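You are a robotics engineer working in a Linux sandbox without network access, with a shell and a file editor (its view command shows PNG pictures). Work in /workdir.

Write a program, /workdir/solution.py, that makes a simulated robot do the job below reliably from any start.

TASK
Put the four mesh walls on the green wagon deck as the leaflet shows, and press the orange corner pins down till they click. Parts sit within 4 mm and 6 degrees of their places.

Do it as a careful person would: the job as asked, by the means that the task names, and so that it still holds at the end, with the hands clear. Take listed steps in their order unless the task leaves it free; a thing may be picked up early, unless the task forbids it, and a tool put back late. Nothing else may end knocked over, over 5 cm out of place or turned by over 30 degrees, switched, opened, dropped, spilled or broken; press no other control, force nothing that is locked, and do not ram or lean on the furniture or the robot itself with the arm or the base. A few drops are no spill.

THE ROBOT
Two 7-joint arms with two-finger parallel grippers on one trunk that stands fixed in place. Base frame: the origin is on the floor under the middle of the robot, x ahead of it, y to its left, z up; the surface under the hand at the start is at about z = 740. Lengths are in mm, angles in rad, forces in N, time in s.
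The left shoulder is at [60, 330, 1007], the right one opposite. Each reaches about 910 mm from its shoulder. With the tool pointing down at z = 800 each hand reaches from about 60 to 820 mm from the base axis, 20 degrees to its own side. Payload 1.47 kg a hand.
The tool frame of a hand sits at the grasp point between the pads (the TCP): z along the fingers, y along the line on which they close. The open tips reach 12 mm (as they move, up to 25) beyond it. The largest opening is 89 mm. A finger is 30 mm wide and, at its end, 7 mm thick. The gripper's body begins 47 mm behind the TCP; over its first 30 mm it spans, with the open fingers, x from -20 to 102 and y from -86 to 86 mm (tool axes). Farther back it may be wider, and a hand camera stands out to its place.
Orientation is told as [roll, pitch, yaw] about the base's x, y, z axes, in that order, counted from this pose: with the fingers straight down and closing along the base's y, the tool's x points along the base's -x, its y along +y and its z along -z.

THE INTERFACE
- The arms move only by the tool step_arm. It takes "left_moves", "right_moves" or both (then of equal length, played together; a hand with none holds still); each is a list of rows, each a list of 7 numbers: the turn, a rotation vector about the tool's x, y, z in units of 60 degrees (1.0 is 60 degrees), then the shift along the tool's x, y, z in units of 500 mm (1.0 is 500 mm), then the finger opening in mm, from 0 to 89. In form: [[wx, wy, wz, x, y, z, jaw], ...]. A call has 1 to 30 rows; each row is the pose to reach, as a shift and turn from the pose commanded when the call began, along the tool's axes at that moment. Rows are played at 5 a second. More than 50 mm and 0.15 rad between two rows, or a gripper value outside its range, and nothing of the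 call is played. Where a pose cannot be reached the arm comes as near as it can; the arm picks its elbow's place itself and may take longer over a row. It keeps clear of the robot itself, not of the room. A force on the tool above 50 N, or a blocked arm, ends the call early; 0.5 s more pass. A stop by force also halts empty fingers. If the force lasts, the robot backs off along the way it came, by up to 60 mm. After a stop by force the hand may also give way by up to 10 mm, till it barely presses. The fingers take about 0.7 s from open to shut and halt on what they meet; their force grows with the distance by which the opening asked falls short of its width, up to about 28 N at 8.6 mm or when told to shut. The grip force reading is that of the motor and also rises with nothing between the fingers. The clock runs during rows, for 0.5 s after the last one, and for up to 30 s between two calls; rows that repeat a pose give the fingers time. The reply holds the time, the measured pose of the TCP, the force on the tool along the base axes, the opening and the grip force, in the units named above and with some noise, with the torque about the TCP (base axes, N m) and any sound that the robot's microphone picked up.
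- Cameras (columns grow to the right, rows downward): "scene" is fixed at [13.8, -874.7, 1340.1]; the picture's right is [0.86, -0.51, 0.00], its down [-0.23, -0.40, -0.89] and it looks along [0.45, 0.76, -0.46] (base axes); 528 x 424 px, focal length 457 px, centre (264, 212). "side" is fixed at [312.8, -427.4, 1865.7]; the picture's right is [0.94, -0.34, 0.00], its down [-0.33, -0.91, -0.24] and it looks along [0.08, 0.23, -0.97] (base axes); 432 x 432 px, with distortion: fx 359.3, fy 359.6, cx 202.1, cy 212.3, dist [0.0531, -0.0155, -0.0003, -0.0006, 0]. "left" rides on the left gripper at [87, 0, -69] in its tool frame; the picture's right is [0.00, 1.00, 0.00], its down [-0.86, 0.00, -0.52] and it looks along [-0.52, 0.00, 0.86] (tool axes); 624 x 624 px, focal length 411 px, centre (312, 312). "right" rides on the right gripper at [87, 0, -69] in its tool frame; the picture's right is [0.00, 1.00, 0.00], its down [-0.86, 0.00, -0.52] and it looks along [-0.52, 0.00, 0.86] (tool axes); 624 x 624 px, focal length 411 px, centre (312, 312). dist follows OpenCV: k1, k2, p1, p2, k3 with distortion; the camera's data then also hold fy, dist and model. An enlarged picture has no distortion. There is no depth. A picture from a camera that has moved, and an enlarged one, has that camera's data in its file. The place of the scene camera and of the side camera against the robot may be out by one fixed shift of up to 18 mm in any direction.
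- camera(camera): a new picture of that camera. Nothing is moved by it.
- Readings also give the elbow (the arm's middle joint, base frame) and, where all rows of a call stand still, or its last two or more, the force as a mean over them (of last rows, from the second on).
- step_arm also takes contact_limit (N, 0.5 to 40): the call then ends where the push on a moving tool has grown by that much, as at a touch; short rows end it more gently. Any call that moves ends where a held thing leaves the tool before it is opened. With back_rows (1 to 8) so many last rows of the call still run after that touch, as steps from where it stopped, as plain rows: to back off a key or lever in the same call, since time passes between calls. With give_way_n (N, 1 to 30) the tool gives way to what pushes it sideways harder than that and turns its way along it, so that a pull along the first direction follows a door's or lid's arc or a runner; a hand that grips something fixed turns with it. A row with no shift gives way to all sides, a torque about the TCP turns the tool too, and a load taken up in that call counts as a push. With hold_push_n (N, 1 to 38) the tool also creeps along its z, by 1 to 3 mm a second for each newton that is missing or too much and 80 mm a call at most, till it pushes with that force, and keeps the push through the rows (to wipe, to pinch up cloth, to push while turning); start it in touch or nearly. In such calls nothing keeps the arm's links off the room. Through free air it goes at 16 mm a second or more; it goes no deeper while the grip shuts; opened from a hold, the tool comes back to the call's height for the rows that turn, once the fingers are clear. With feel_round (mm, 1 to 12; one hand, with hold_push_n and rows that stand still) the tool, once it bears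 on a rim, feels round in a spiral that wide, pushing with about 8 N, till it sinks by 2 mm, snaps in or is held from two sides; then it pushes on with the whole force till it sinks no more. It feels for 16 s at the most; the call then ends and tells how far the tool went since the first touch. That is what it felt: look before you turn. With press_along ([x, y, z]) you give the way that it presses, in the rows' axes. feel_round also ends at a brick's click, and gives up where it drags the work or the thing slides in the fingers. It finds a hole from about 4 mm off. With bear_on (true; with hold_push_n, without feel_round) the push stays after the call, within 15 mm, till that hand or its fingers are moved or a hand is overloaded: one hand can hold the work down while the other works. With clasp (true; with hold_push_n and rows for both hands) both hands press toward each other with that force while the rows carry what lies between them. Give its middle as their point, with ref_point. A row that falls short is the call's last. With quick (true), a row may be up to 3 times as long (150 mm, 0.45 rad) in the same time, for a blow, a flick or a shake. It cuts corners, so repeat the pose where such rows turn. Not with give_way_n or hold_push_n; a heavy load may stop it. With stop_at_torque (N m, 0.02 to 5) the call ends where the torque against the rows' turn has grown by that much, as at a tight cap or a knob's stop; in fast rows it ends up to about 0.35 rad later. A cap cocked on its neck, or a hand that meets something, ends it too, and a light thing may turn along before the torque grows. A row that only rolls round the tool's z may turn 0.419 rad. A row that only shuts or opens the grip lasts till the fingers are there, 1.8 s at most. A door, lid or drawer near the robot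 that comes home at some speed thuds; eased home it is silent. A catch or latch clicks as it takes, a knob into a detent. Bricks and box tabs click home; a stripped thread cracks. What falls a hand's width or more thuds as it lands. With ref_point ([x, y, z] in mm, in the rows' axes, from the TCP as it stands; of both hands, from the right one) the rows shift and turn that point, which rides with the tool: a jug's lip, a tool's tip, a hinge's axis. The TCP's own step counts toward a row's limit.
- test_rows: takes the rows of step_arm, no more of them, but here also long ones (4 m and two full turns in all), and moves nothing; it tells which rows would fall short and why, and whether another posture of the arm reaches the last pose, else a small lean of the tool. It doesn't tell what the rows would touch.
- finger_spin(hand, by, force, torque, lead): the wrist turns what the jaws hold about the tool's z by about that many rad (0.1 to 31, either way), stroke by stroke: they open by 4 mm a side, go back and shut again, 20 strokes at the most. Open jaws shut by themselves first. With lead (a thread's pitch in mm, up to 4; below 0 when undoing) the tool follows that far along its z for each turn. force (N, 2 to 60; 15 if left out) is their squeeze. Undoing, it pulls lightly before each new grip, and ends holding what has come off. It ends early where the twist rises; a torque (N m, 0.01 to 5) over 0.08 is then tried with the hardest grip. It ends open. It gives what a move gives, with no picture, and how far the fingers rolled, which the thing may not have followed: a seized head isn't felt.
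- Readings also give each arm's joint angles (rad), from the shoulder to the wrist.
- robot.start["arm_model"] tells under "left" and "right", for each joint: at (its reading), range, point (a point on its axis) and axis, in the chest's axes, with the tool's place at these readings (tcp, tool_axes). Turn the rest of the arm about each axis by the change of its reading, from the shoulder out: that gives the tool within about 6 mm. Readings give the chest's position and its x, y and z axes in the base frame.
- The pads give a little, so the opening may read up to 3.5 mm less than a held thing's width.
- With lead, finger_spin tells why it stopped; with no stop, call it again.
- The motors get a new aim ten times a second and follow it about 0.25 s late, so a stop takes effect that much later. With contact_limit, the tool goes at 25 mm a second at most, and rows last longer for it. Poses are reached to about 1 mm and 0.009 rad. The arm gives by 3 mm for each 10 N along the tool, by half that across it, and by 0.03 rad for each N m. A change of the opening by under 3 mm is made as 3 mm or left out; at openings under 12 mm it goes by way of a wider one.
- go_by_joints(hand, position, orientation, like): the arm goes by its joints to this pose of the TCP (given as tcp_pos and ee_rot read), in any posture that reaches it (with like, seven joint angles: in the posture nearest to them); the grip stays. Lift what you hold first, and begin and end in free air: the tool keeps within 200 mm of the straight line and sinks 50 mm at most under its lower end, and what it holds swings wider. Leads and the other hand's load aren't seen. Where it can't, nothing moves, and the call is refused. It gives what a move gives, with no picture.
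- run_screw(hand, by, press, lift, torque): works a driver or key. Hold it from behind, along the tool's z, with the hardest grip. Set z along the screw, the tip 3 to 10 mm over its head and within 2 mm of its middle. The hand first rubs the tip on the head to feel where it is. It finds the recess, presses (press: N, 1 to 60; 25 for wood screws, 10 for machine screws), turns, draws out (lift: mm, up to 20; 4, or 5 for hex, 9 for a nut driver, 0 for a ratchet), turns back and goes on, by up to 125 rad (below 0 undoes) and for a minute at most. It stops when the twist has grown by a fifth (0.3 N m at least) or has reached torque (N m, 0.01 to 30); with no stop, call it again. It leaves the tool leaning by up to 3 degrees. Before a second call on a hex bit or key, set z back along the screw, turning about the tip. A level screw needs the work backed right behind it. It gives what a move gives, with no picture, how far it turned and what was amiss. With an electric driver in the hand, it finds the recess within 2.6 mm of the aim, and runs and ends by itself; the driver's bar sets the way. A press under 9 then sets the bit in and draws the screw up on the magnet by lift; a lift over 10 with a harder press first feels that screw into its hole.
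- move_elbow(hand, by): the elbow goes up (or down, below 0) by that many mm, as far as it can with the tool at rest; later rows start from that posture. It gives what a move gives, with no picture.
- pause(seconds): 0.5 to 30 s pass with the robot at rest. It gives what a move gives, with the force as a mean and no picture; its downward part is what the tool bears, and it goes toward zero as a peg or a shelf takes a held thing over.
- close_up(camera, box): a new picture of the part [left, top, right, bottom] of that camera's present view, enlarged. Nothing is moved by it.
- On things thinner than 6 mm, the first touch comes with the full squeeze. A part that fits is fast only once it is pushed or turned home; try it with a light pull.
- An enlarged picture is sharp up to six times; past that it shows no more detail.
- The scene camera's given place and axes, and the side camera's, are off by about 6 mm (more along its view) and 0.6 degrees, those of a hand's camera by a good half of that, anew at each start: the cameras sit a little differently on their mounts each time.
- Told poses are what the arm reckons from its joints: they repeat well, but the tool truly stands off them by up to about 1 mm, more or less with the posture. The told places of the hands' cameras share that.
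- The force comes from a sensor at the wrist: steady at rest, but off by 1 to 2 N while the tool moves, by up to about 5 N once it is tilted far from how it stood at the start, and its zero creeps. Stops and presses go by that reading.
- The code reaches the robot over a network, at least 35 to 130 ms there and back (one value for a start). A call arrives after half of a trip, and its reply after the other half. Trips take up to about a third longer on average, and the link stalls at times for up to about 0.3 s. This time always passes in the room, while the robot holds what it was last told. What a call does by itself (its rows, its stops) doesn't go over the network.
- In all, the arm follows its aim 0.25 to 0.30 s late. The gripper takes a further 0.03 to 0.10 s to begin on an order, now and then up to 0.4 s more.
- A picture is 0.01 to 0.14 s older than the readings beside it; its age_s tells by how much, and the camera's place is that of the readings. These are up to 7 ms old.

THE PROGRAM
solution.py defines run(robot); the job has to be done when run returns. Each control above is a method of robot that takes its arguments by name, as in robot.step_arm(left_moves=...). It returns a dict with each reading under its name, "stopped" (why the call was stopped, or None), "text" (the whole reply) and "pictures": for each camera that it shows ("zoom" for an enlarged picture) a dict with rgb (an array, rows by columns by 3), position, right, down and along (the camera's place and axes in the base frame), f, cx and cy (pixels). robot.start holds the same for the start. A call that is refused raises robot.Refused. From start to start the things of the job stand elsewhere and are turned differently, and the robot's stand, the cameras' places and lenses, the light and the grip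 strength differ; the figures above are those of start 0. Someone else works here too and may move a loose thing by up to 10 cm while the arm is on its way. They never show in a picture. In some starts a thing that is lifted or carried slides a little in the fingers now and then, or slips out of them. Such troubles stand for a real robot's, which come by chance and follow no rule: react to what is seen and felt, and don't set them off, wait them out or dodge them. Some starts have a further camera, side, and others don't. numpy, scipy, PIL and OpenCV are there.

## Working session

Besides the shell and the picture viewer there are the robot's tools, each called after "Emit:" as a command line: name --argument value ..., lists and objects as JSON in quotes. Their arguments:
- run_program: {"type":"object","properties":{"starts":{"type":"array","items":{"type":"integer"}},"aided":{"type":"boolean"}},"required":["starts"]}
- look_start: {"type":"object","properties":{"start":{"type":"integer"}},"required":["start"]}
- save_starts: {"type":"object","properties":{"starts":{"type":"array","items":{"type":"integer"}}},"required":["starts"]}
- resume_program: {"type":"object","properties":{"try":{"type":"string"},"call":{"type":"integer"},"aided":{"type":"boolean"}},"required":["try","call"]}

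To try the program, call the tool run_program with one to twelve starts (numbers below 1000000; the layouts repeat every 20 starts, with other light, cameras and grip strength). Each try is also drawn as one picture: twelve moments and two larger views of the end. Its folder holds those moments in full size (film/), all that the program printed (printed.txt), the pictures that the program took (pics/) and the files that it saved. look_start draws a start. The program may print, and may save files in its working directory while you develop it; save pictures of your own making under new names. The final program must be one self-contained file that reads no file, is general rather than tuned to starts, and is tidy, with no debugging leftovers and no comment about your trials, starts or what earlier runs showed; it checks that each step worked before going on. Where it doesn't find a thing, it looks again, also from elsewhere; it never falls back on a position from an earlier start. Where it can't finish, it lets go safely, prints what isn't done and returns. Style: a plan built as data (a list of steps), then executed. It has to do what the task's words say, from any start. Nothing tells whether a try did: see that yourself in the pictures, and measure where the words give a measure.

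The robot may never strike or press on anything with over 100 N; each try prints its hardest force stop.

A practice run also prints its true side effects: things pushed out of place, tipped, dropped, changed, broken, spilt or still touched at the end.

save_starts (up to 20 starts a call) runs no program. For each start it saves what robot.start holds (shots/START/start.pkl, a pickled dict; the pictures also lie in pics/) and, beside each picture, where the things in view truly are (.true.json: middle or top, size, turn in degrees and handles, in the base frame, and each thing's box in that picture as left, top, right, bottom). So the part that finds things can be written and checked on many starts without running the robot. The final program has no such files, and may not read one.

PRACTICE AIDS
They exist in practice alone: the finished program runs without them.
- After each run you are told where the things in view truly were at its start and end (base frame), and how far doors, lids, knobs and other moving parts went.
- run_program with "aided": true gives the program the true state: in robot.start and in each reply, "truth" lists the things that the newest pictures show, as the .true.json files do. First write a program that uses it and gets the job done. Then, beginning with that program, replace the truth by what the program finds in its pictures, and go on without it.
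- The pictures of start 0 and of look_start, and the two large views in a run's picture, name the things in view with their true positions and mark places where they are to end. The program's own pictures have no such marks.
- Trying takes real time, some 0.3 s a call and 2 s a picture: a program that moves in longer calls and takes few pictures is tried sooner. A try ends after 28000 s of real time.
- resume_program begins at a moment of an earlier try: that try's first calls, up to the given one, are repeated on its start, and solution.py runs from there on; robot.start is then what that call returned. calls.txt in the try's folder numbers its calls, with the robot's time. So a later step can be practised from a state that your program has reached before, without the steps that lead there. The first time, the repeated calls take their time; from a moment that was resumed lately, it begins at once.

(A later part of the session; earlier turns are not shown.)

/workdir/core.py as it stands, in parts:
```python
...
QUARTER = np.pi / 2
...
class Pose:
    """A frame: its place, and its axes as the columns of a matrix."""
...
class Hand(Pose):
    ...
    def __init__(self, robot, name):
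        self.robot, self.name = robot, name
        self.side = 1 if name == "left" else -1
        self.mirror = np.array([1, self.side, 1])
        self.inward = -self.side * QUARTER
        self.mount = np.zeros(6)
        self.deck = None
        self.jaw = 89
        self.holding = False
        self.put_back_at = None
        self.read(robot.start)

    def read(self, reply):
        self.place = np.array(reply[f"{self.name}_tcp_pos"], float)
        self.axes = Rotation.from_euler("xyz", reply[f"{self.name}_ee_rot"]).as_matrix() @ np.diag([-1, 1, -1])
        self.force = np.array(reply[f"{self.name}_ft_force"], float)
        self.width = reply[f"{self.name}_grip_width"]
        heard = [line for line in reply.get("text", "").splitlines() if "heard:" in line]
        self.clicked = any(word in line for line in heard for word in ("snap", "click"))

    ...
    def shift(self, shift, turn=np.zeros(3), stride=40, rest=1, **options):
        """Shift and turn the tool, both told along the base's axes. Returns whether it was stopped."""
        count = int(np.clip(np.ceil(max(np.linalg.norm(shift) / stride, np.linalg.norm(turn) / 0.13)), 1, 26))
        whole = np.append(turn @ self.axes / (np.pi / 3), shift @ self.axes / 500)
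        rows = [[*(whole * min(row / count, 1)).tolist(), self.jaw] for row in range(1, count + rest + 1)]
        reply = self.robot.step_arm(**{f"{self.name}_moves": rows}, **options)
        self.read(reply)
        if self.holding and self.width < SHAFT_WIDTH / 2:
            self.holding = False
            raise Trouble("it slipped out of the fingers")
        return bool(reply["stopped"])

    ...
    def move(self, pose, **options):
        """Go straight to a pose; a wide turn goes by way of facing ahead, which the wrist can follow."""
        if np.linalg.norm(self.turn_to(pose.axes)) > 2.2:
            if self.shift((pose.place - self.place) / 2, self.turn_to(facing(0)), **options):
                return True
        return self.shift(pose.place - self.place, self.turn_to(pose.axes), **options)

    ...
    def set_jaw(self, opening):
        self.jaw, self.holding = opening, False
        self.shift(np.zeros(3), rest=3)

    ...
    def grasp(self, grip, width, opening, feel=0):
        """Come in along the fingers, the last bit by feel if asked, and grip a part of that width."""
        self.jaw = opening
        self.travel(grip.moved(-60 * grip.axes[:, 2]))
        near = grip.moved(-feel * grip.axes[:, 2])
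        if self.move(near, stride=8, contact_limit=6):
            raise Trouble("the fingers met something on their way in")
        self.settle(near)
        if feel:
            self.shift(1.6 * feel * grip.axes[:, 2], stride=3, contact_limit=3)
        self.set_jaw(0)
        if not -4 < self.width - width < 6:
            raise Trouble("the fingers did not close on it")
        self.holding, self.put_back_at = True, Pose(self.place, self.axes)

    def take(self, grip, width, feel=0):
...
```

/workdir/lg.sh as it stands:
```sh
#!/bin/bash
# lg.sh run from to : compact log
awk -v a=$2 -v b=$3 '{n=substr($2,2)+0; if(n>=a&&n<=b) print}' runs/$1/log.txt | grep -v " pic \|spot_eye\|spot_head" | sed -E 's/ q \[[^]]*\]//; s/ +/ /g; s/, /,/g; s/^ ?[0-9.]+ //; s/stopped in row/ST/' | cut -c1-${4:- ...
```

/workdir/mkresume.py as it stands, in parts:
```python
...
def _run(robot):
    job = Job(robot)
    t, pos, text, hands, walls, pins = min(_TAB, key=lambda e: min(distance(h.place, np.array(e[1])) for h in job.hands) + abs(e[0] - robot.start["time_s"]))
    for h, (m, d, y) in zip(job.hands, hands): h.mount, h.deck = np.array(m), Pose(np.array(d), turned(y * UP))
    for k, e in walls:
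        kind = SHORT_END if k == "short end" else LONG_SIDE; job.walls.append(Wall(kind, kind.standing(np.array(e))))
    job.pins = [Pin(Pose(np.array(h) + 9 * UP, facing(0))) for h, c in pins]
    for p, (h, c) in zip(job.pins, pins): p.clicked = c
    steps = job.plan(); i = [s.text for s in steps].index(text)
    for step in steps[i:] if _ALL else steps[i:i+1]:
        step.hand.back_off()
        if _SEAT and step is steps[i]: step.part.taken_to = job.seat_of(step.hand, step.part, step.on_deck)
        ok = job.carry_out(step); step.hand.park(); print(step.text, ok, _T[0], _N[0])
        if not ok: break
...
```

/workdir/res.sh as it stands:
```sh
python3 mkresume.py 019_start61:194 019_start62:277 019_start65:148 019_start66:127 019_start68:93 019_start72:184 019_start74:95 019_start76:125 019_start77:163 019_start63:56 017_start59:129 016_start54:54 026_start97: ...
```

```bash
cd /workdir && ./lg.sh 058_start6 0 260 190 | grep -v "w 8[89]\|climb\|truth" | head -150
```

```text
#1 step l [ 573.7 320.9 1002.3] [0.178,0.005,1.566] F [0.2,0.3,0.1] T [-0.04,0.03,0.01] w 56.2 
#1 STEP the far long side
#5 pinpoint (.,[549.09,520.56,871.72],[1.0,-0.0,0.0],.) -> None
#5 sight (WNone,.,P([549.1,320.6,871.7] [180.0,0.0,90.0])) -> None
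#23 fit_wall ([9],.,[549.09,320.56,821.72],[9]) -> P([696.0,320.1,746.7] [-90.0,-0.2,90.2])
#41 fit_wall ([9],.,[645.96,319.9,746.63],[9]) -> P([695.6,320.1,749.1] [-91.3,0.2,90.2])
#43 fit_deck ((.),P([373.0,100.4,771.7] [0.0,0.0,0.0]),[-0.61,-0.12,-3.57,0.01,0.0,0.0],10,[10]) -> (P([372.6,100.3,771.7] [0.0,0.0,0.0]),[-0.61,-0.12,-3.57,0.01,0.0,0.0],3)
#43 choose_grip (.,.,WNone) -> (Grip(P([0.0,24.0,94.0] [90.0,0.0,0.0])),P([695.6,320.1,749.1] [91.3,-0.2,-89.8]))
#44 step l [598.8 320.9 901.4] [-0.026,0.0,1.57] F [0.2,-0.2,-0.1] T [0.03,0.03,0.0] w 32.0 
#45 step l [599.3 319.8 830.6] [-0.026,0.007,1.58] F [0.2,-0.2,-0.4] T [0.05,0.04,0.0] w 32.0 
#46 step l [601.5 319.3 779.7] [-0.019,0.002,1.571] F [0.5,-0.5,0.3] T [0.09,0.07,0.0] w 32.0 
#47 step l [601.4 319.3 779.6] [-0.019,0.002,1.571] F [0.5,-0.4,0.2] T [0.07,0.08,0.0] w 32.0 
#48 step l [601. 320.3 772.1] [-0.019,0.002,1.571] F [0.1,0.0,1.0] T [0.04,0.09,0.02] w 32.0 ST 5 (left hand): the force on the tool changed 
#49 step l [600.8 319.8 772.6] [-0.019,0.002,1.575] F [0.7,1.2,1.0] T [0.03,0.06,0.12] w 12.1 
#49 grasp (.,P([601.1,319.8,771.0] [-178.7,-0.2,-89.8]),12,32,8) -> None
#50 step l [600.6 320.1 801.6] [-0.018,0.0,1.571] F [0.1,0.2,-4.0] T [0.03,0.18,0.01] w 12.1 
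#51 step l [ 600.7 320. 1040.4] [-0.019,-0.002,1.571] F [0.3,-0.3,-4.1] T [0.06,0.22,0.0] w 12.1 
#52 step l [ 420.9 50. 1070.1] [0.002,0.0,3.138] F [0.4,-0.2,-4.2] T [-0.13,0.06,-0.01] w 12.1 
#53 step l [ 419.6 49.6 1070.5] [0.0,0.003,-3.137] F [0.3,-0.5,-3.8] T [-0.09,0.07,-0.01] w 12.1 
#61 fit_wall ((.,.,.,.),.,[419.48,93.6,1045.06],[9]) -> P([420.4,139.6,1019.5] [74.9,0.0,0.4])
#62 gauge_wall (.,.,WP([1.0,-90.0,51.0] [-105.1,-0.2,-0.1])) -> None
#63 step l [ 420.4 49.8 1161.8] [0.001,-0.003,-3.136] F [0.2,-0.2,-4.1] T [-0.13,0.04,-0.01] w 12.1 
#64 step l [ 362.4 -31. 1162.3] [0.398,0.782,2.743] F [-0.8,-1.0,0.0] T [0.11,-0.06,0.13] w 0.0 ST 9 (left hand): the held thing left the tool; heard: thud
#65 step l [ 362.4 -31.1 1162.1] [0.398,0.78,2.743] F [-0.5,-0.8,0.2] T [0.1,-0.03,0.1] w 19.9 
#83 fit_wall ([9],.,[645.6,319.93,748.01],[9]) -> None
#102 fit_wall ([9],.,[372.59,100.32,821.72],[9]) -> P([452.7,21.1,846.1] [-96.2,17.9,158.1])
#120 fit_wall ([9],.,[435.75,-25.6,841.01],[9]) -> P([453.1,21.2,844.8] [-95.6,17.6,158.2])
#122 fit_deck ((.),P([372.6,100.3,771.7] [0.0,0.0,0.0]),[-0.61,-0.12,-3.57,0.01,0.0,0.0],10,[10]) -> (P([372.8,100.6,771.7] [0.0,0.0,0.0]),[-0.61,-0.12,-3.57,0.01,0.0,0.0],3)
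#122 choose_grip (.,.,WP([1.0,-90.0,51.0] [-105.1,-0.2,-0.1])) -> (Grip(P([0.0,24.0,6.0] [90.0,0.0,0.0])),P([453.1,21.2,844.8] [95.6,-17.6,-21.8]))
#123 step l [402.6 19.1 990. ] [-0.096,0.307,2.761] F [0.2,-0.9,0.1] T [0.14,0.05,0.04] w 31.6 
#124 step l [424.2 16.8 923.8] [-0.096,0.305,2.759] F [0.0,-1.2,0.0] T [0.17,0.03,0.04] w 31.6 
#125 step l [441. 16.7 875.4] [-0.096,0.307,2.759] F [0.2,-1.1,0.1] T [0.17,0.03,0.05] w 31.6 
#126 step l [440.7 16.5 874.9] [-0.103,0.309,2.758] F [0.0,-1.3,0.8] T [0.2,0.05,0.05] w 31.6 
#127 step l [443.2 16.3 867.3] [-0.103,0.309,2.758] F [0.5,-1.0,0.0] T [0.17,0.08,0.05] w 31.6 ST 5 (left hand): the force on the tool changed 
#128 step l [443.2 16.1 867.6] [-0.103,0.309,2.758] F [0.1,-1.8,1.0] T [0.06,-0.13,0.03] w 12.1 
#128 grasp (.,P([443.5,16.1,867.0] [-174.4,-17.6,-21.8]),12,32,8) -> None
#129 step l [443.7 16.7 897.4] [-0.105,0.311,2.758] F [0.1,-1.4,-4.2] T [0.37,-0.01,0.07] w 12.1 
#130 step l [ 443.9 17.2 1039.6] [-0.105,0.311,2.758] F [0.2,-1.2,-4.2] T [0.36,0.02,0.06] w 12.1 
#131 step l [ 419.7 50.2 1070.8] [0.004,-0.005,-3.14] F [0.3,-0.3,-3.8] T [0.24,0.07,-0.01] w 12.1 
#132 step l [ 420.5 49.9 1069.4] [0.002,0.002,-3.14] F [0.3,-0.3,-4.1] T [0.24,0.06,0.01] w 12.1 
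#140 fit_wall ((.,.,.,.),.,[420.77,5.85,1045.02],[9]) -> P([421.6,55.7,1044.5] [93.9,-0.2,0.3])
#141 gauge_wall (.,.,WP([1.1,-6.0,24.9] [-85.9,0.1,0.0])) -> None
#142 step l [ 420. 49.6 1161.7] [0.002,0.002,-3.14] F [0.1,-0.5,-4.1] T [0.26,0.03,-0.01] w 12.1 
#143 step l [ 417.4 15.3 1162. ] [0.241,0.29,2.897] F [0.0,-1.2,0.1] T [0.16,0.02,0.04] w 0.0 ST 4 (left hand): the held thing left the tool; heard: thud
#144 step l [ 417.3 15.4 1161.8] [0.241,0.29,2.897] F [-0.1,-0.6,-0.4] T [0.08,-0.02,0.02] w 19.9 
#162 fit_wall ([9],.,[436.02,-25.54,840.14],[9]) -> P([329.8,68.3,779.8] [90.1,0.1,2.7])
#180 fit_wall ([9],.,[332.16,18.36,779.71],[9]) -> P([329.6,68.3,779.7] [-90.1,-0.3,-177.3])
#182 fit_deck ((.),P([372.8,100.6,771.7] [0.0,0.0,0.0]),[-0.61,-0.12,-3.57,0.01,0.0,0.0],10,[10]) -> (P([372.6,100.2,771.7] [0.0,0.0,0.1]),[-0.61,-0.12,-3.57,0.01,0.0,0.0],3)
#182 choose_grip (.,.,WP([1.1,-6.0,24.9] [-85.9,0.1,0.0])) -> (Grip(P([0.0,24.0,6.0] [90.0,0.0,0.0])),P([329.6,68.3,779.7] [90.1,0.3,2.7]))
#183 step l [330.6 62. 933.6] [-0.007,-0.003,-3.095] F [0.3,-0.4,-0.2] T [0.07,0.06,0.01] w 31.6 
#184 step l [330.5 62.8 863.8] [0.001,-0.009,-3.094] F [0.5,-0.6,0.2] T [0.11,0.08,0.0] w 31.6 
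#185 step l [330.1 61.7 812. ] [-0.005,-0.004,-3.096] F [0.2,-0.8,0.4] T [0.13,0.06,0.0] w 31.6 
#186 step l [330.3 61.6 804. ] [-0.004,-0.004,-3.096] F [0.2,0.1,0.6] T [0.07,0.05,0.0] w 31.6 ST 5 (left hand): the force on the tool changed 
#187 step l [330.4 61.4 804.4] [-0.005,-0.002,-3.094] F [0.8,-0.7,1.0] T [0.1,0.05,0.07] w 12.1 
#187 grasp (.,P([330.0,62.3,803.7] [-179.9,0.3,2.7]),12,32,8) -> None
#188 step l [330.1 62.3 834. ] [-0.004,-0.002,-3.096] F [0.2,-0.5,-4.3] T [0.26,0.06,0.01] w 12.1 
#189 step l [330.5 61.6 929.8] [-0.002,-0.004,-3.094] F [0.2,-0.7,-0.2] T [0.1,0.05,0.0] w 0.0 ST 3 (left hand): the held thing left the tool; 
#189 gauge_wall (.,.,WP([-0.4,-6.0,24.6] [-90.0,0.0,0.0])) TROUBLE it slipped out of the fingers
#190 step l [330.5 61.5 929.9] [-0.002,-0.004,-3.094] F [0.2,-0.7,-0.2] T [0.11,0.04,0.01] w 19.9 
#191 step l [ 330.1 61.6 1001.7] [-0.002,-0.004,-3.094] F [0.5,-0.6,-0.1] T [0.11,0.07,0.0] w 19.9 
#209 fit_wall ([9],.,[332.01,18.39,779.63],[9]) -> P([330.4,63.4,779.9] [89.7,0.4,2.7])
#211 fit_deck ((.),P([372.6,100.2,771.7] [0.0,0.0,0.1]),[-0.61,-0.12,-3.57,0.01,0.0,0.0],10,[10]) -> (P([373.3,99.7,771.7] [0.0,0.0,0.0]),[-0.61,-0.12,-3.57,0.01,0.0,0.0],3)
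#211 choose_grip (.,.,WP([-0.4,-6.0,24.6] [-90.0,0.0,0.0])) -> (Grip(P([0.0,24.0,6.0] [90.0,0.0,0.0])),P([330.4,63.4,779.9] [89.7,0.4,2.7]))
#212 step l [332.4 59. 933. ] [0.0,0.0,-3.093] F [0.7,-0.3,0.0] T [0.06,0.12,0.01] w 32.0 
#213 step l [331.8 57.9 863.2] [0.009,-0.016,-3.093] F [0.3,-0.4,-0.2] T [0.06,0.06,0.01] w 32.0 
#214 step l [330.4 57.5 812.6] [0.005,-0.004,-3.093] F [0.1,-0.6,0.2] T [0.09,0.02,0.01] w 32.0 
#215 step l [330.2 57.5 811.7] [0.005,-0.004,-3.093] F [0.0,-0.6,0.1] T [0.1,0.01,0.01] w 32.0 
#216 step l [331.9 57.8 811.9] [0.005,-0.004,-3.093] F [0.0,-0.5,0.0] T [0.08,0.01,0.01] w 32.0 
#217 step l [330.2 57.5 811.6] [0.005,-0.004,-3.093] F [0.2,-0.4,0.0] T [0.08,0.06,0.0] w 32.0 
#218 step l [331.7 57.8 811.7] [0.005,-0.004,-3.093] F [0.3,-0.5,-0.1] T [0.08,0.06,0.0] w 32.0 
#219 step l [330.4 57.3 811.6] [0.005,-0.004,-3.093] F [0.2,-0.6,-0.2] T [0.1,0.04,0.01] w 32.0 
#220 step l [331.4 57.3 803.8] [0.007,-0.004,-3.093] F [0.3,-0.3,0.6] T [0.03,0.04,0.01] w 32.0 ST 5 (left hand): the force on the tool changed 
#221 step l [330.5 57.9 804.4] [0.007,-0.002,-3.093] F [0.1,-1.6,2.0] T [0.11,-0.16,0.07] w 12.1 
#221 grasp (.,P([330.9,57.6,803.9] [179.7,0.4,2.7]),12,32,8) -> None
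#222 step l [330.9 58.2 834. ] [0.0,-0.003,-3.092] F [0.3,-0.3,-4.1] T [0.25,0.08,0.02] w 12.1 
#223 step l [ 331. 58.4 1039.7] [0.0,-0.002,-3.092] F [0.2,-0.4,-4.4] T [0.24,0.06,-0.01] w 12.1 
#224 step l [ 419.9 50. 1070.2] [0.004,0.0,3.142] F [0.0,0.0,-4.3] T [0.19,0.02,0.01] w 12.1 
#225 step l [ 419.6 50.1 1069.7] [-0.002,0.0,3.142] F [0.2,-0.2,-4.1] T [0.23,0.05,0.0] w 12.1 
#233 fit_wall ((.,.,.,.),.,[419.77,6.15,1045.05],[9]) -> P([420.1,56.6,1044.8] [95.2,-0.3,-0.1])
#234 gauge_wall (.,.,WP([0.5,-6.0,24.9] [-84.9,0.3,0.0])) -> None
#235 step l [ 419.4 49.6 1161.4] [-0.002,0.0,3.142] F [0.4,-0.4,-4.2] T [0.25,0.07,0.01] w 12.1 
#236 step l [ 405.9 -104.6 1162.3] [0.953,1.566,2.436] F [-0.4,-0.3,0.3] T [0.07,0.02,0.08] w 0.0 ST 18 (left hand): the held thing left the tool; heard: thud
#237 step l [ 406.1 -104.4 1162.2] [0.988,1.564,2.471] F [-0.5,0.3,0.4] T [0.07,0.02,0.1] w 19.9 
#255 fit_wall ([9],.,[332.77,13.47,780.15],[9]) -> None
```

View /workdir/runs/058_start6/film.png

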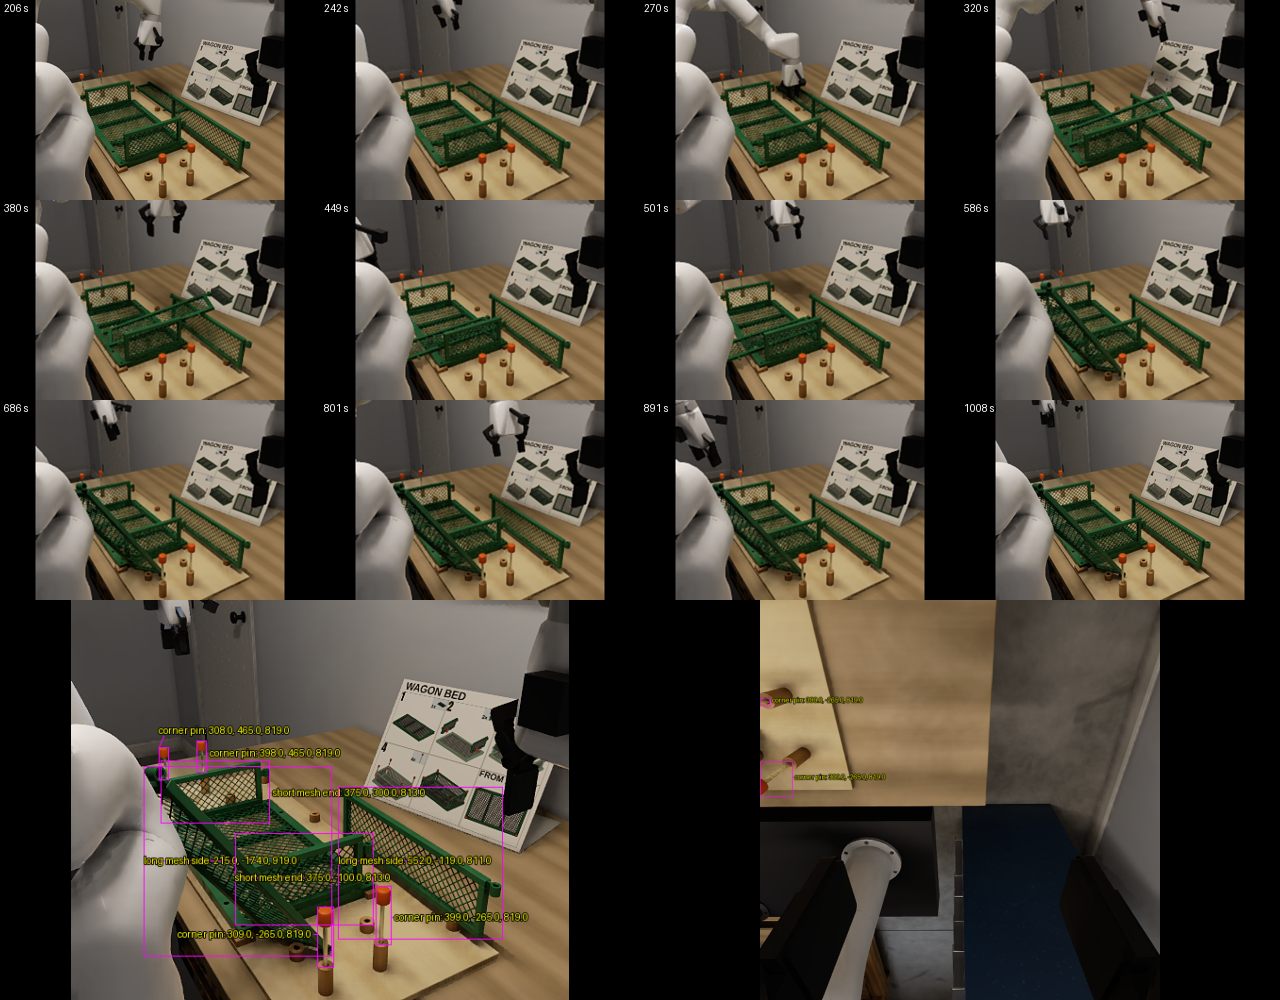

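```bash
cd /workdir && python - <<'E'
s=open('core.py').read()
def rep(a,b):
    global s
    assert s.count(a)==1,a
    s=s.replace(a,b)
rep('''        self.holding = False
        self.put_back_at = None
''','''        self.holding = self.gentle = False
        self.put_back_at = None
''')
rep('''        whole = np.append(turn @ self.axes / (np.pi / 3), shift @ self.axes / 500)
        rows = [[*(whole * min(row / count, 1)).tolist(), self.jaw] for row in range(1, count + rest + 1)]
''','''        shares = np.linspace(0, 1, count + 1)
        if self.gentle:
            shares = np.sin(np.linspace(0, QUARTER, min(4 * count, 28) + 1)) ** 2
        whole = np.append(turn @ self.axes / (np.pi / 3), shift @ self.axes / 500)
        rows = [[*(whole * share).tolist(), self.jaw] for share in [*shares[1:], *[1] * rest]]
''')
rep('''        self.jaw, self.holding = opening, False
''','''        self.jaw, self.holding, self.gentle = opening, False, False
''')
rep('''        self.holding, self.put_back_at = True, Pose(self.place, self.axes)
''','''        self.holding, self.gentle, self.put_back_at = True, feel > 0, Pose(self.place, self.axes)
''')
open('core.py','w').write(s)
E
sed -i 's/ok = job.carry_out(step); step.hand.park()/globals().update(ATTEMPTS=3); ok = job.carry_out(step); step.hand.park()/' mkresume.py; sh res.sh && echo ok
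```

```text
ok
```

Emit:
resume_program --try "055_start6" --call 127

```text
start 6: the program ran to its end; ended at 492 s after 163 calls; force stops 0; side effects: none; picture: runs/059_start6/film.png
truly, at the start (base frame, mm): short mesh end middle [369.0, 385.0, 811.0], turned 0.0 degrees; long mesh side middle [551.0, 320.0, 811.0], turned -90.0 degrees; short mesh end middle [369.0, -185.0, 811.0], turned 0.0 degrees; long mesh side middle [551.0, -120.0, 811.0], turned -90.0 degrees; corner pin middle [308.0, 465.0, 819.0], turned -90.0 degrees; corner pin middle [398.0, 465.0, 819.0], turned -90.0 degrees; corner pin middle [308.0, -265.0, 819.0], turned -90.0 degrees; corner pin middle [398.0, -265.0, 819.0], turned -90.0 degrees; wagon deck middle [374.0, 100.0, 762.0], turned -90.0 degrees; wagon bed kit board middle [403.0, 100.0, 768.0], turned -90.0 degrees
truly, at the end (base frame, mm): short mesh end middle [374.0, 301.0, 813.0], turned 0.0 degrees; long mesh side middle [489.0, 101.0, 813.0], turned -90.0 degrees; short mesh end middle [375.0, -99.0, 813.0], turned 0.0 degrees; long mesh side middle [551.0, -120.0, 811.0], turned -90.0 degrees; corner pin middle [308.0, 465.0, 819.0], turned -90.0 degrees; corner pin middle [398.0, 465.0, 819.0], turned -90.0 degrees; corner pin middle [308.0, -265.0, 819.0], turned -90.0 degrees; corner pin middle [398.0, -265.0, 819.0], turned -90.0 degrees
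the far long side: it slipped out of the fingers
the far long side True 491.6 163
```

```bash
cd /workdir && ./lg.sh 059_start6 43 170 170 | grep -v "w 8[89]\|climb\|truth" | head -64
```

```text
#43 fit_deck ((.),P([373.0,100.4,771.7] [0.0,0.0,0.0]),[-0.61,-0.12,-3.57,0.01,0.0,0.0],10,[10]) -> (P([372.6,100.1,771.7] [0.0,0.0,0.0]),[-0.61,-0.12,-3.57,0.01,0.0,0.0]
#43 choose_grip (.,.,WNone) -> (Grip(P([0.0,24.0,94.0] [90.0,0.0,0.0])),P([695.8,320.1,748.4] [91.0,-0.0,-89.7]))
#44 step l [598.1 321.9 901.2] [-0.012,-0.005,1.578] F [0.5,0.1,0.2] T [-0.01,0.07,0.01] w 32.0 
#45 step l [600.8 318.6 830.8] [-0.016,0.0,1.569] F [0.5,-0.4,-0.1] T [0.07,0.08,-0.01] w 32.0 
#46 step l [601.2 319.2 778.9] [-0.018,0.0,1.578] F [0.6,-0.1,-0.2] T [0.03,0.09,0.0] w 32.0 
#47 step l [601.5 319.2 772.2] [-0.018,0.0,1.579] F [-0.5,-0.3,0.9] T [0.07,0.01,-0.01] w 32.0 ST 5 (left hand): the force on the tool changed 
#48 step l [601.4 319.1 772.6] [-0.017,0.0,1.576] F [-0.4,-0.2,1.3] T [-0.03,0.06,-0.09] w 12.1 
#48 grasp (.,P([601.4,319.7,770.8] [-179.0,-0.0,-89.7]),12,32,8) -> None
#49 step l [600.9 319.8 802.3] [-0.021,0.002,1.58] F [0.4,-0.4,-4.5] T [0.08,0.25,0.0] w 12.1 
#50 step l [ 601.5 320.1 1039.8] [-0.019,0.002,1.58] F [0.1,-0.3,-4.1] T [0.05,0.22,0.0] w 12.1 
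#51 step l [ 550.1 243.4 1047.9] [-0.014,0.004,2.019] F [0.1,-0.5,-0.1] T [0.1,0.03,0.01] w 0.0 ST 11 (left hand): the held thing left the tool; heard: thud
#51 gauge_wall (.,.,WP([-0.5,-94.0,25.8] [-90.0,0.0,0.0])) TROUBLE it slipped out of the fingers
#52 step l [ 550.2 243.4 1048. ] [-0.014,0.004,2.021] F [0.2,-0.5,-0.1] T [0.09,0.03,0.0] w 19.9 
#70 fit_wall ([9],.,[645.8,319.86,747.53],[9]) -> P([627.7,280.2,762.0] [-77.2,-3.9,105.9])
#88 fit_wall ([9],.,[581.03,266.18,773.03],[9]) -> P([627.5,280.1,760.4] [76.0,3.7,-74.1])
#90 fit_deck ((.),P([372.6,100.1,771.7] [0.0,0.0,0.0]),[-0.61,-0.12,-3.57,0.01,0.0,0.0],10,[10]) -> (P([372.9,100.1,771.7] [0.0,0.0,0.0]),[-0.61,-0.12,-3.57,0.01,0.0,0.0]
#90 choose_grip (.,.,WP([-0.5,-94.0,25.8] [-90.0,0.0,0.0])) -> (Grip(P([0.0,24.0,94.0] [90.0,0.0,0.0])),P([627.5,280.1,760.4] [76.0,3.7,-74.1]))
#91 step l [578.2 255. 931.3] [0.246,-0.063,1.841] F [0.1,-0.5,0.3] T [0.1,0.01,-0.02] w 31.6 
#92 step l [560.8 254. 864.7] [0.246,-0.063,1.85] F [0.6,0.3,-0.1] T [-0.03,0.09,0.01] w 31.6 
#93 step l [548.2 253.1 814.3] [0.244,-0.063,1.85] F [0.5,-0.1,0.0] T [0.03,0.09,0.0] w 31.6 
#94 step l [548.8 254.2 814.5] [0.244,-0.063,1.85] F [0.4,0.2,0.1] T [-0.02,0.09,0.01] w 31.6 
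#95 step l [546.9 254.6 807.2] [0.244,-0.063,1.85] F [0.3,0.1,0.8] T [-0.01,0.08,0.02] w 31.6 ST 5 (left hand): the force on the tool changed 
#96 step l [546.9 254.6 807.5] [0.244,-0.063,1.848] F [0.9,0.2,0.7] T [0.07,0.2,-0.08] w 12.1 
#96 grasp (.,P([546.2,253.8,806.3] [166.0,3.7,-74.1]),12,32,8) -> None
#97 step l [546. 254.3 836.7] [0.25,-0.07,1.848] F [0.4,-0.1,-3.9] T [-0.03,0.21,0.0] w 12.1 
#98 step l [ 545.8 254. 1039.8] [0.25,-0.07,1.848] F [0.5,0.0,-4.3] T [-0.03,0.23,0.01] w 12.1 
#99 step l [ 420.2 49.5 1069.2] [0.002,0.005,3.14] F [0.2,-0.4,-4.3] T [-0.1,0.04,0.0] w 12.1 
#100 step l [ 420.3 49.5 1070.1] [-0.005,0.002,-3.134] F [0.1,-0.1,-4.3] T [-0.15,0.03,-0.01] w 12.1 
#108 fit_wall ((.,.,.,.),.,[420.59,93.63,1044.96],[9]) -> P([420.7,144.1,1036.2] [85.3,-0.1,0.2])
#109 gauge_wall (.,.,WP([1.1,-94.4,34.4] [-95.0,0.0,0.2])) -> None
#110 step l [ 420.9 50. 1162.1] [-0.005,0.002,-3.134] F [0.0,-0.6,-4.2] T [-0.09,0.02,0.0] w 12.1 
#111 step l [ 312.1 -103. 1161.7] [2.405,1.569,-2.217] F [-0.3,-0.5,-3.4] T [0.23,0.22,0.04] w 12.1 
#112 step l [ 312.5 -104.6 1108.9] [1.25,1.564,2.903] F [-0.4,-0.3,-3.7] T [0.19,0.22,0.07] w 12.1 
#114 step r [ 360.9 -131.3 1340.4] [-0.003,-0.009,3.138] F [-0.3,-0.4,0.1] T [0.06,-0.04,0.02] w 55.8 
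#115 step r [ 360. -131.5 1280.9] [0.0,0.0,3.129] F [-0.2,-0.1,0.3] T [0.01,-0.03,0.02] w 55.8 
#116 step r [ 360.1 -131.5 1280.9] [0.0,0.0,3.138] F [-0.2,-0.2,0.3] T [0.03,-0.03,0.02] w 55.8 
#117 step r [ 360.2 -131.5 1280.9] [0.0,0.0,3.138] F [-0.2,-0.2,0.4] T [0.04,-0.01,0.0] w 11.3 
#117 grasp (.,P([360.0,-131.1,1280.5] [-179.9,0.2,-0.3]),12) -> None
#118 step l [ 312.4 -103.9 1109.4] [1.592,1.562,-3.04] F [-0.4,-0.5,0.4] T [0.07,0.03,0.07] w 60.1 
#119 step l [ 307.1 -39.9 1109.4] [1.574,1.562,-3.058] F [-0.5,-0.2,0.1] T [0.02,0.02,0.08] w 60.1 
#120 step l [ 306.8 91. 1109.2] [1.543,1.562,-3.087] F [-0.6,-0.3,0.4] T [0.06,0.03,0.1] w 60.1 
#121 go_b l [ 379.8 520.9 1099.9] [0.002,0.002,-3.141] F [0.4,-0.4,-0.2] T [0.07,0.06,0.0] w 60.1 
#121 hand_over (.,.,WP([50.0,-0.0,171.0] [-180.0,90.0,0.0]),P([171.0,0.0,50.0] [180.0,90.0,0.0]),12) -> None
#122 step r [ 359.3 -129.4 1281.2] [-0.004,-0.004,-1.571] F [-0.1,0.1,0.4] T [0.01,-0.02,0.01] w 11.3 
#123 step r [ 360.1 -131. 1280.5] [0.0,0.005,-1.571] F [-0.1,0.1,0.5] T [-0.03,-0.02,0.01] w 11.3 
#124 step l [ 360.5 100.1 1108.7] [0.232,1.562,1.805] F [-0.4,-0.1,0.1] T [0.02,0.03,0.05] w 60.1 
#125 step l [ 359.5 -34.9 1111.1] [-0.723,1.566,0.841] F [-0.3,0.0,0.1] T [0.02,0.03,0.04] w 56.2 
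#126 step l [ 359.8 -93.5 1109.3] [0.374,1.562,1.948] F [-0.6,-0.1,0.2] T [0.03,0.02,0.1] w 56.2 
#127 step l [ 360.8 -93.8 1109.2] [0.376,1.562,1.95] F [-0.4,0.0,0.0] T [0.02,0.02,0.05] w 56.2 
#128 step l [ 360.7 -93.8 1109.2] [0.376,1.562,1.95] F [-0.6,0.0,0.0] T [0.0,0.02,0.08] w 56.2 
#129 step l [ 359.7 -94. 1109.2] [0.197,1.562,1.772] F [-0.6,-0.2,0.0] T [0.02,-0.03,-0.01] w 11.7 
#129 grasp (.,P([360.1,-94.1,1109.7] [180.0,-89.7,-90.0]),12) -> None
#130 step r [ 360. -130.9 1280.6] [0.005,0.007,-1.573] F [-0.1,0.0,0.3] T [0.01,-0.01,0.0] w 60.1 
#131 step r [ 360.1 -130.3 1343.7] [0.0,0.007,-1.571] F [-0.3,-0.1,0.3] T [0.01,-0.04,0.02] w 60.1 
#132 step r [ 359.6 -261.7 1347.7] [0.007,0.004,-1.571] F [-0.3,0.0,0.3] T [0.0,-0.04,0.02] w 60.1 
#133 go_b r [ 379.6 -520.2 1099.9] [-0.004,0.0,-3.141] F [-0.2,-0.1,0.3] T [0.02,-0.02,0.02] w 60.1 
#133 hand_over (.,.,WP([0.0,0.0,-14.0] [0.0,0.0,0.0]),P([0.0,0.0,14.0] [0.0,0.0,0.0]),12) -> None
#134 step l [ 359.8 -93.8 1162.1] [0.236,1.564,1.81] F [-0.3,-0.1,-4.0] T [0.18,0.01,0.05] w 11.3 
#135 step l [ 420.2 50.3 1160.7] [0.005,0.002,-3.136] F [0.4,-0.3,-4.3] T [0.05,0.08,0.0] w 11.3 
#136 step l [ 418.9 50.4 1070.8] [0.0,-0.005,3.136] F [0.3,-0.2,-4.3] T [0.04,0.06,-0.01] w 11.3 
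#144 fit_wall ((.,.,.,.),.,[418.72,50.4,1034.8],[9]) -> P([419.7,51.1,1084.1] [-180.0,-0.2,-0.2])
#145 gauge_wall (.,.,WP([0.7,-0.0,-13.3] [0.0,0.5,0.0])) -> None
#146 step l [ 488.6 101.1 1040.1] [-0.002,-0.01,1.57] F [0.4,-0.6,-4.1] T [0.1,0.09,-0.01] w 11.7 
#147 held_wall_depth (.,.) -> -13.75
```

```bash
cd /workdir && python - <<'E'
s=open('core.py').read()
def rep(a,b):
    global s
    assert s.count(a)==1,a
    s=s.replace(a,b)
rep('''        shares = np.linspace(0, 1, count + 1)
        if self.gentle:
            shares = np.sin(np.linspace(0, QUARTER, min(4 * count, 28) + 1)) ** 2
        whole = np.append(turn @ self.axes / (np.pi / 3), shift @ self.axes / 500)
        rows = [[*(whole * share).tolist(), self.jaw] for share in [*shares[1:], *[1] * rest]]
''','''        paces = np.convolve(np.ones(min(4 * count, 25)), np.ones(5)) if self.gentle else np.ones(count)
        whole = np.append(turn @ self.axes / (np.pi / 3), shift @ self.axes / 500)
        rows = [[*(whole * share).tolist(), self.jaw] for share in [*paces.cumsum() / paces.sum(), *[1] * rest]]
''')
rep('''        """Shift and turn the tool, both told along the base's axes. Returns whether it was stopped."""
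''','''        """Shift and turn the tool, both told along the base's axes. Returns whether it was stopped.

        What is held only by the fingertips is moved gently: slower, and eased into and out of the move.
        """
''')
open('core.py','w').write(s)
E
sh res.sh && echo ok
```

```text
ok
```

Emit:
resume_program --try "055_start0" --call 133

```text
start 0: the program ran to its end; ended at 442 s after 123 calls; force stops 0; side effects: none; picture: runs/060_start0/film.png
truly, at the start (base frame, mm): short mesh end middle [419.0, 185.0, 811.0], turned 0.0 degrees; long mesh side middle [601.0, 120.0, 811.0], turned -90.0 degrees; short mesh end middle [419.0, -385.0, 811.0], turned 0.0 degrees; long mesh side middle [601.0, -320.0, 811.0], turned -90.0 degrees; corner pin middle [358.0, 265.0, 819.0], turned -90.0 degrees; corner pin middle [448.0, 265.0, 819.0], turned -90.0 degrees; corner pin middle [358.0, -465.0, 819.0], turned -90.0 degrees; corner pin middle [448.0, -465.0, 819.0], turned -90.0 degrees; wagon deck middle [424.0, -100.0, 762.0], turned -90.0 degrees; wagon bed kit board middle [453.0, -100.0, 768.0], turned -90.0 degrees
truly, at the end (base frame, mm): short mesh end middle [424.0, 100.0, 813.0], turned 0.0 degrees; long mesh side middle [309.0, -100.0, 813.0], turned -90.0 degrees; short mesh end middle [425.0, -300.0, 813.0], turned 0.0 degrees; long mesh side middle [601.0, -320.0, 811.0], turned -90.0 degrees; corner pin middle [358.0, 265.0, 819.0], turned -90.0 degrees; corner pin middle [448.0, 265.0, 819.0], turned -90.0 degrees; corner pin middle [358.0, -465.0, 819.0], turned -90.0 degrees; corner pin middle [448.0, -465.0, 819.0], turned -90.0 degrees
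the near long side True 442.2 123
```

Emit:
resume_program --try "055_start5" --call 169

```text
start 5: the program ran to its end; ended at 464 s after 120 calls; force stops 0; side effects: none; picture: runs/061_start5/film.png
truly, at the start (base frame, mm): short mesh end middle [419.0, 385.0, 811.0], turned 0.0 degrees; long mesh side middle [601.0, 320.0, 811.0], turned -90.0 degrees; short mesh end middle [419.0, -185.0, 811.0], turned 0.0 degrees; long mesh side middle [601.0, -120.0, 811.0], turned -90.0 degrees; corner pin middle [358.0, 465.0, 819.0], turned -90.0 degrees; corner pin middle [448.0, 465.0, 819.0], turned -90.0 degrees; corner pin middle [358.0, -265.0, 819.0], turned -90.0 degrees; corner pin middle [448.0, -265.0, 819.0], turned -90.0 degrees; wagon deck middle [424.0, 100.0, 762.0], turned -90.0 degrees; wagon bed kit board middle [453.0, 100.0, 768.0], turned -90.0 degrees
truly, at the end (base frame, mm): short mesh end middle [424.0, 300.0, 813.0], turned 0.0 degrees; long mesh side middle [539.0, 101.0, 813.0], turned -90.0 degrees; short mesh end middle [424.0, -100.0, 813.0], turned 0.0 degrees; long mesh side middle [309.0, 100.0, 813.0], turned -90.0 degrees; corner pin middle [358.0, 465.0, 819.0], turned -90.0 degrees; corner pin middle [448.0, 465.0, 819.0], turned -90.0 degrees; corner pin middle [358.0, -265.0, 819.0], turned -90.0 degrees; corner pin middle [448.0, -265.0, 819.0], turned -90.0 degrees
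the near long side True 464.3 120
```

```bash
cd /workdir && cp core.py v/core_v5.py && cat core.py devtail.py > solution.py && awk 'length>120' core.py; python -m pyflakes core.py 2>/dev/null
```

```text
(no output)
```

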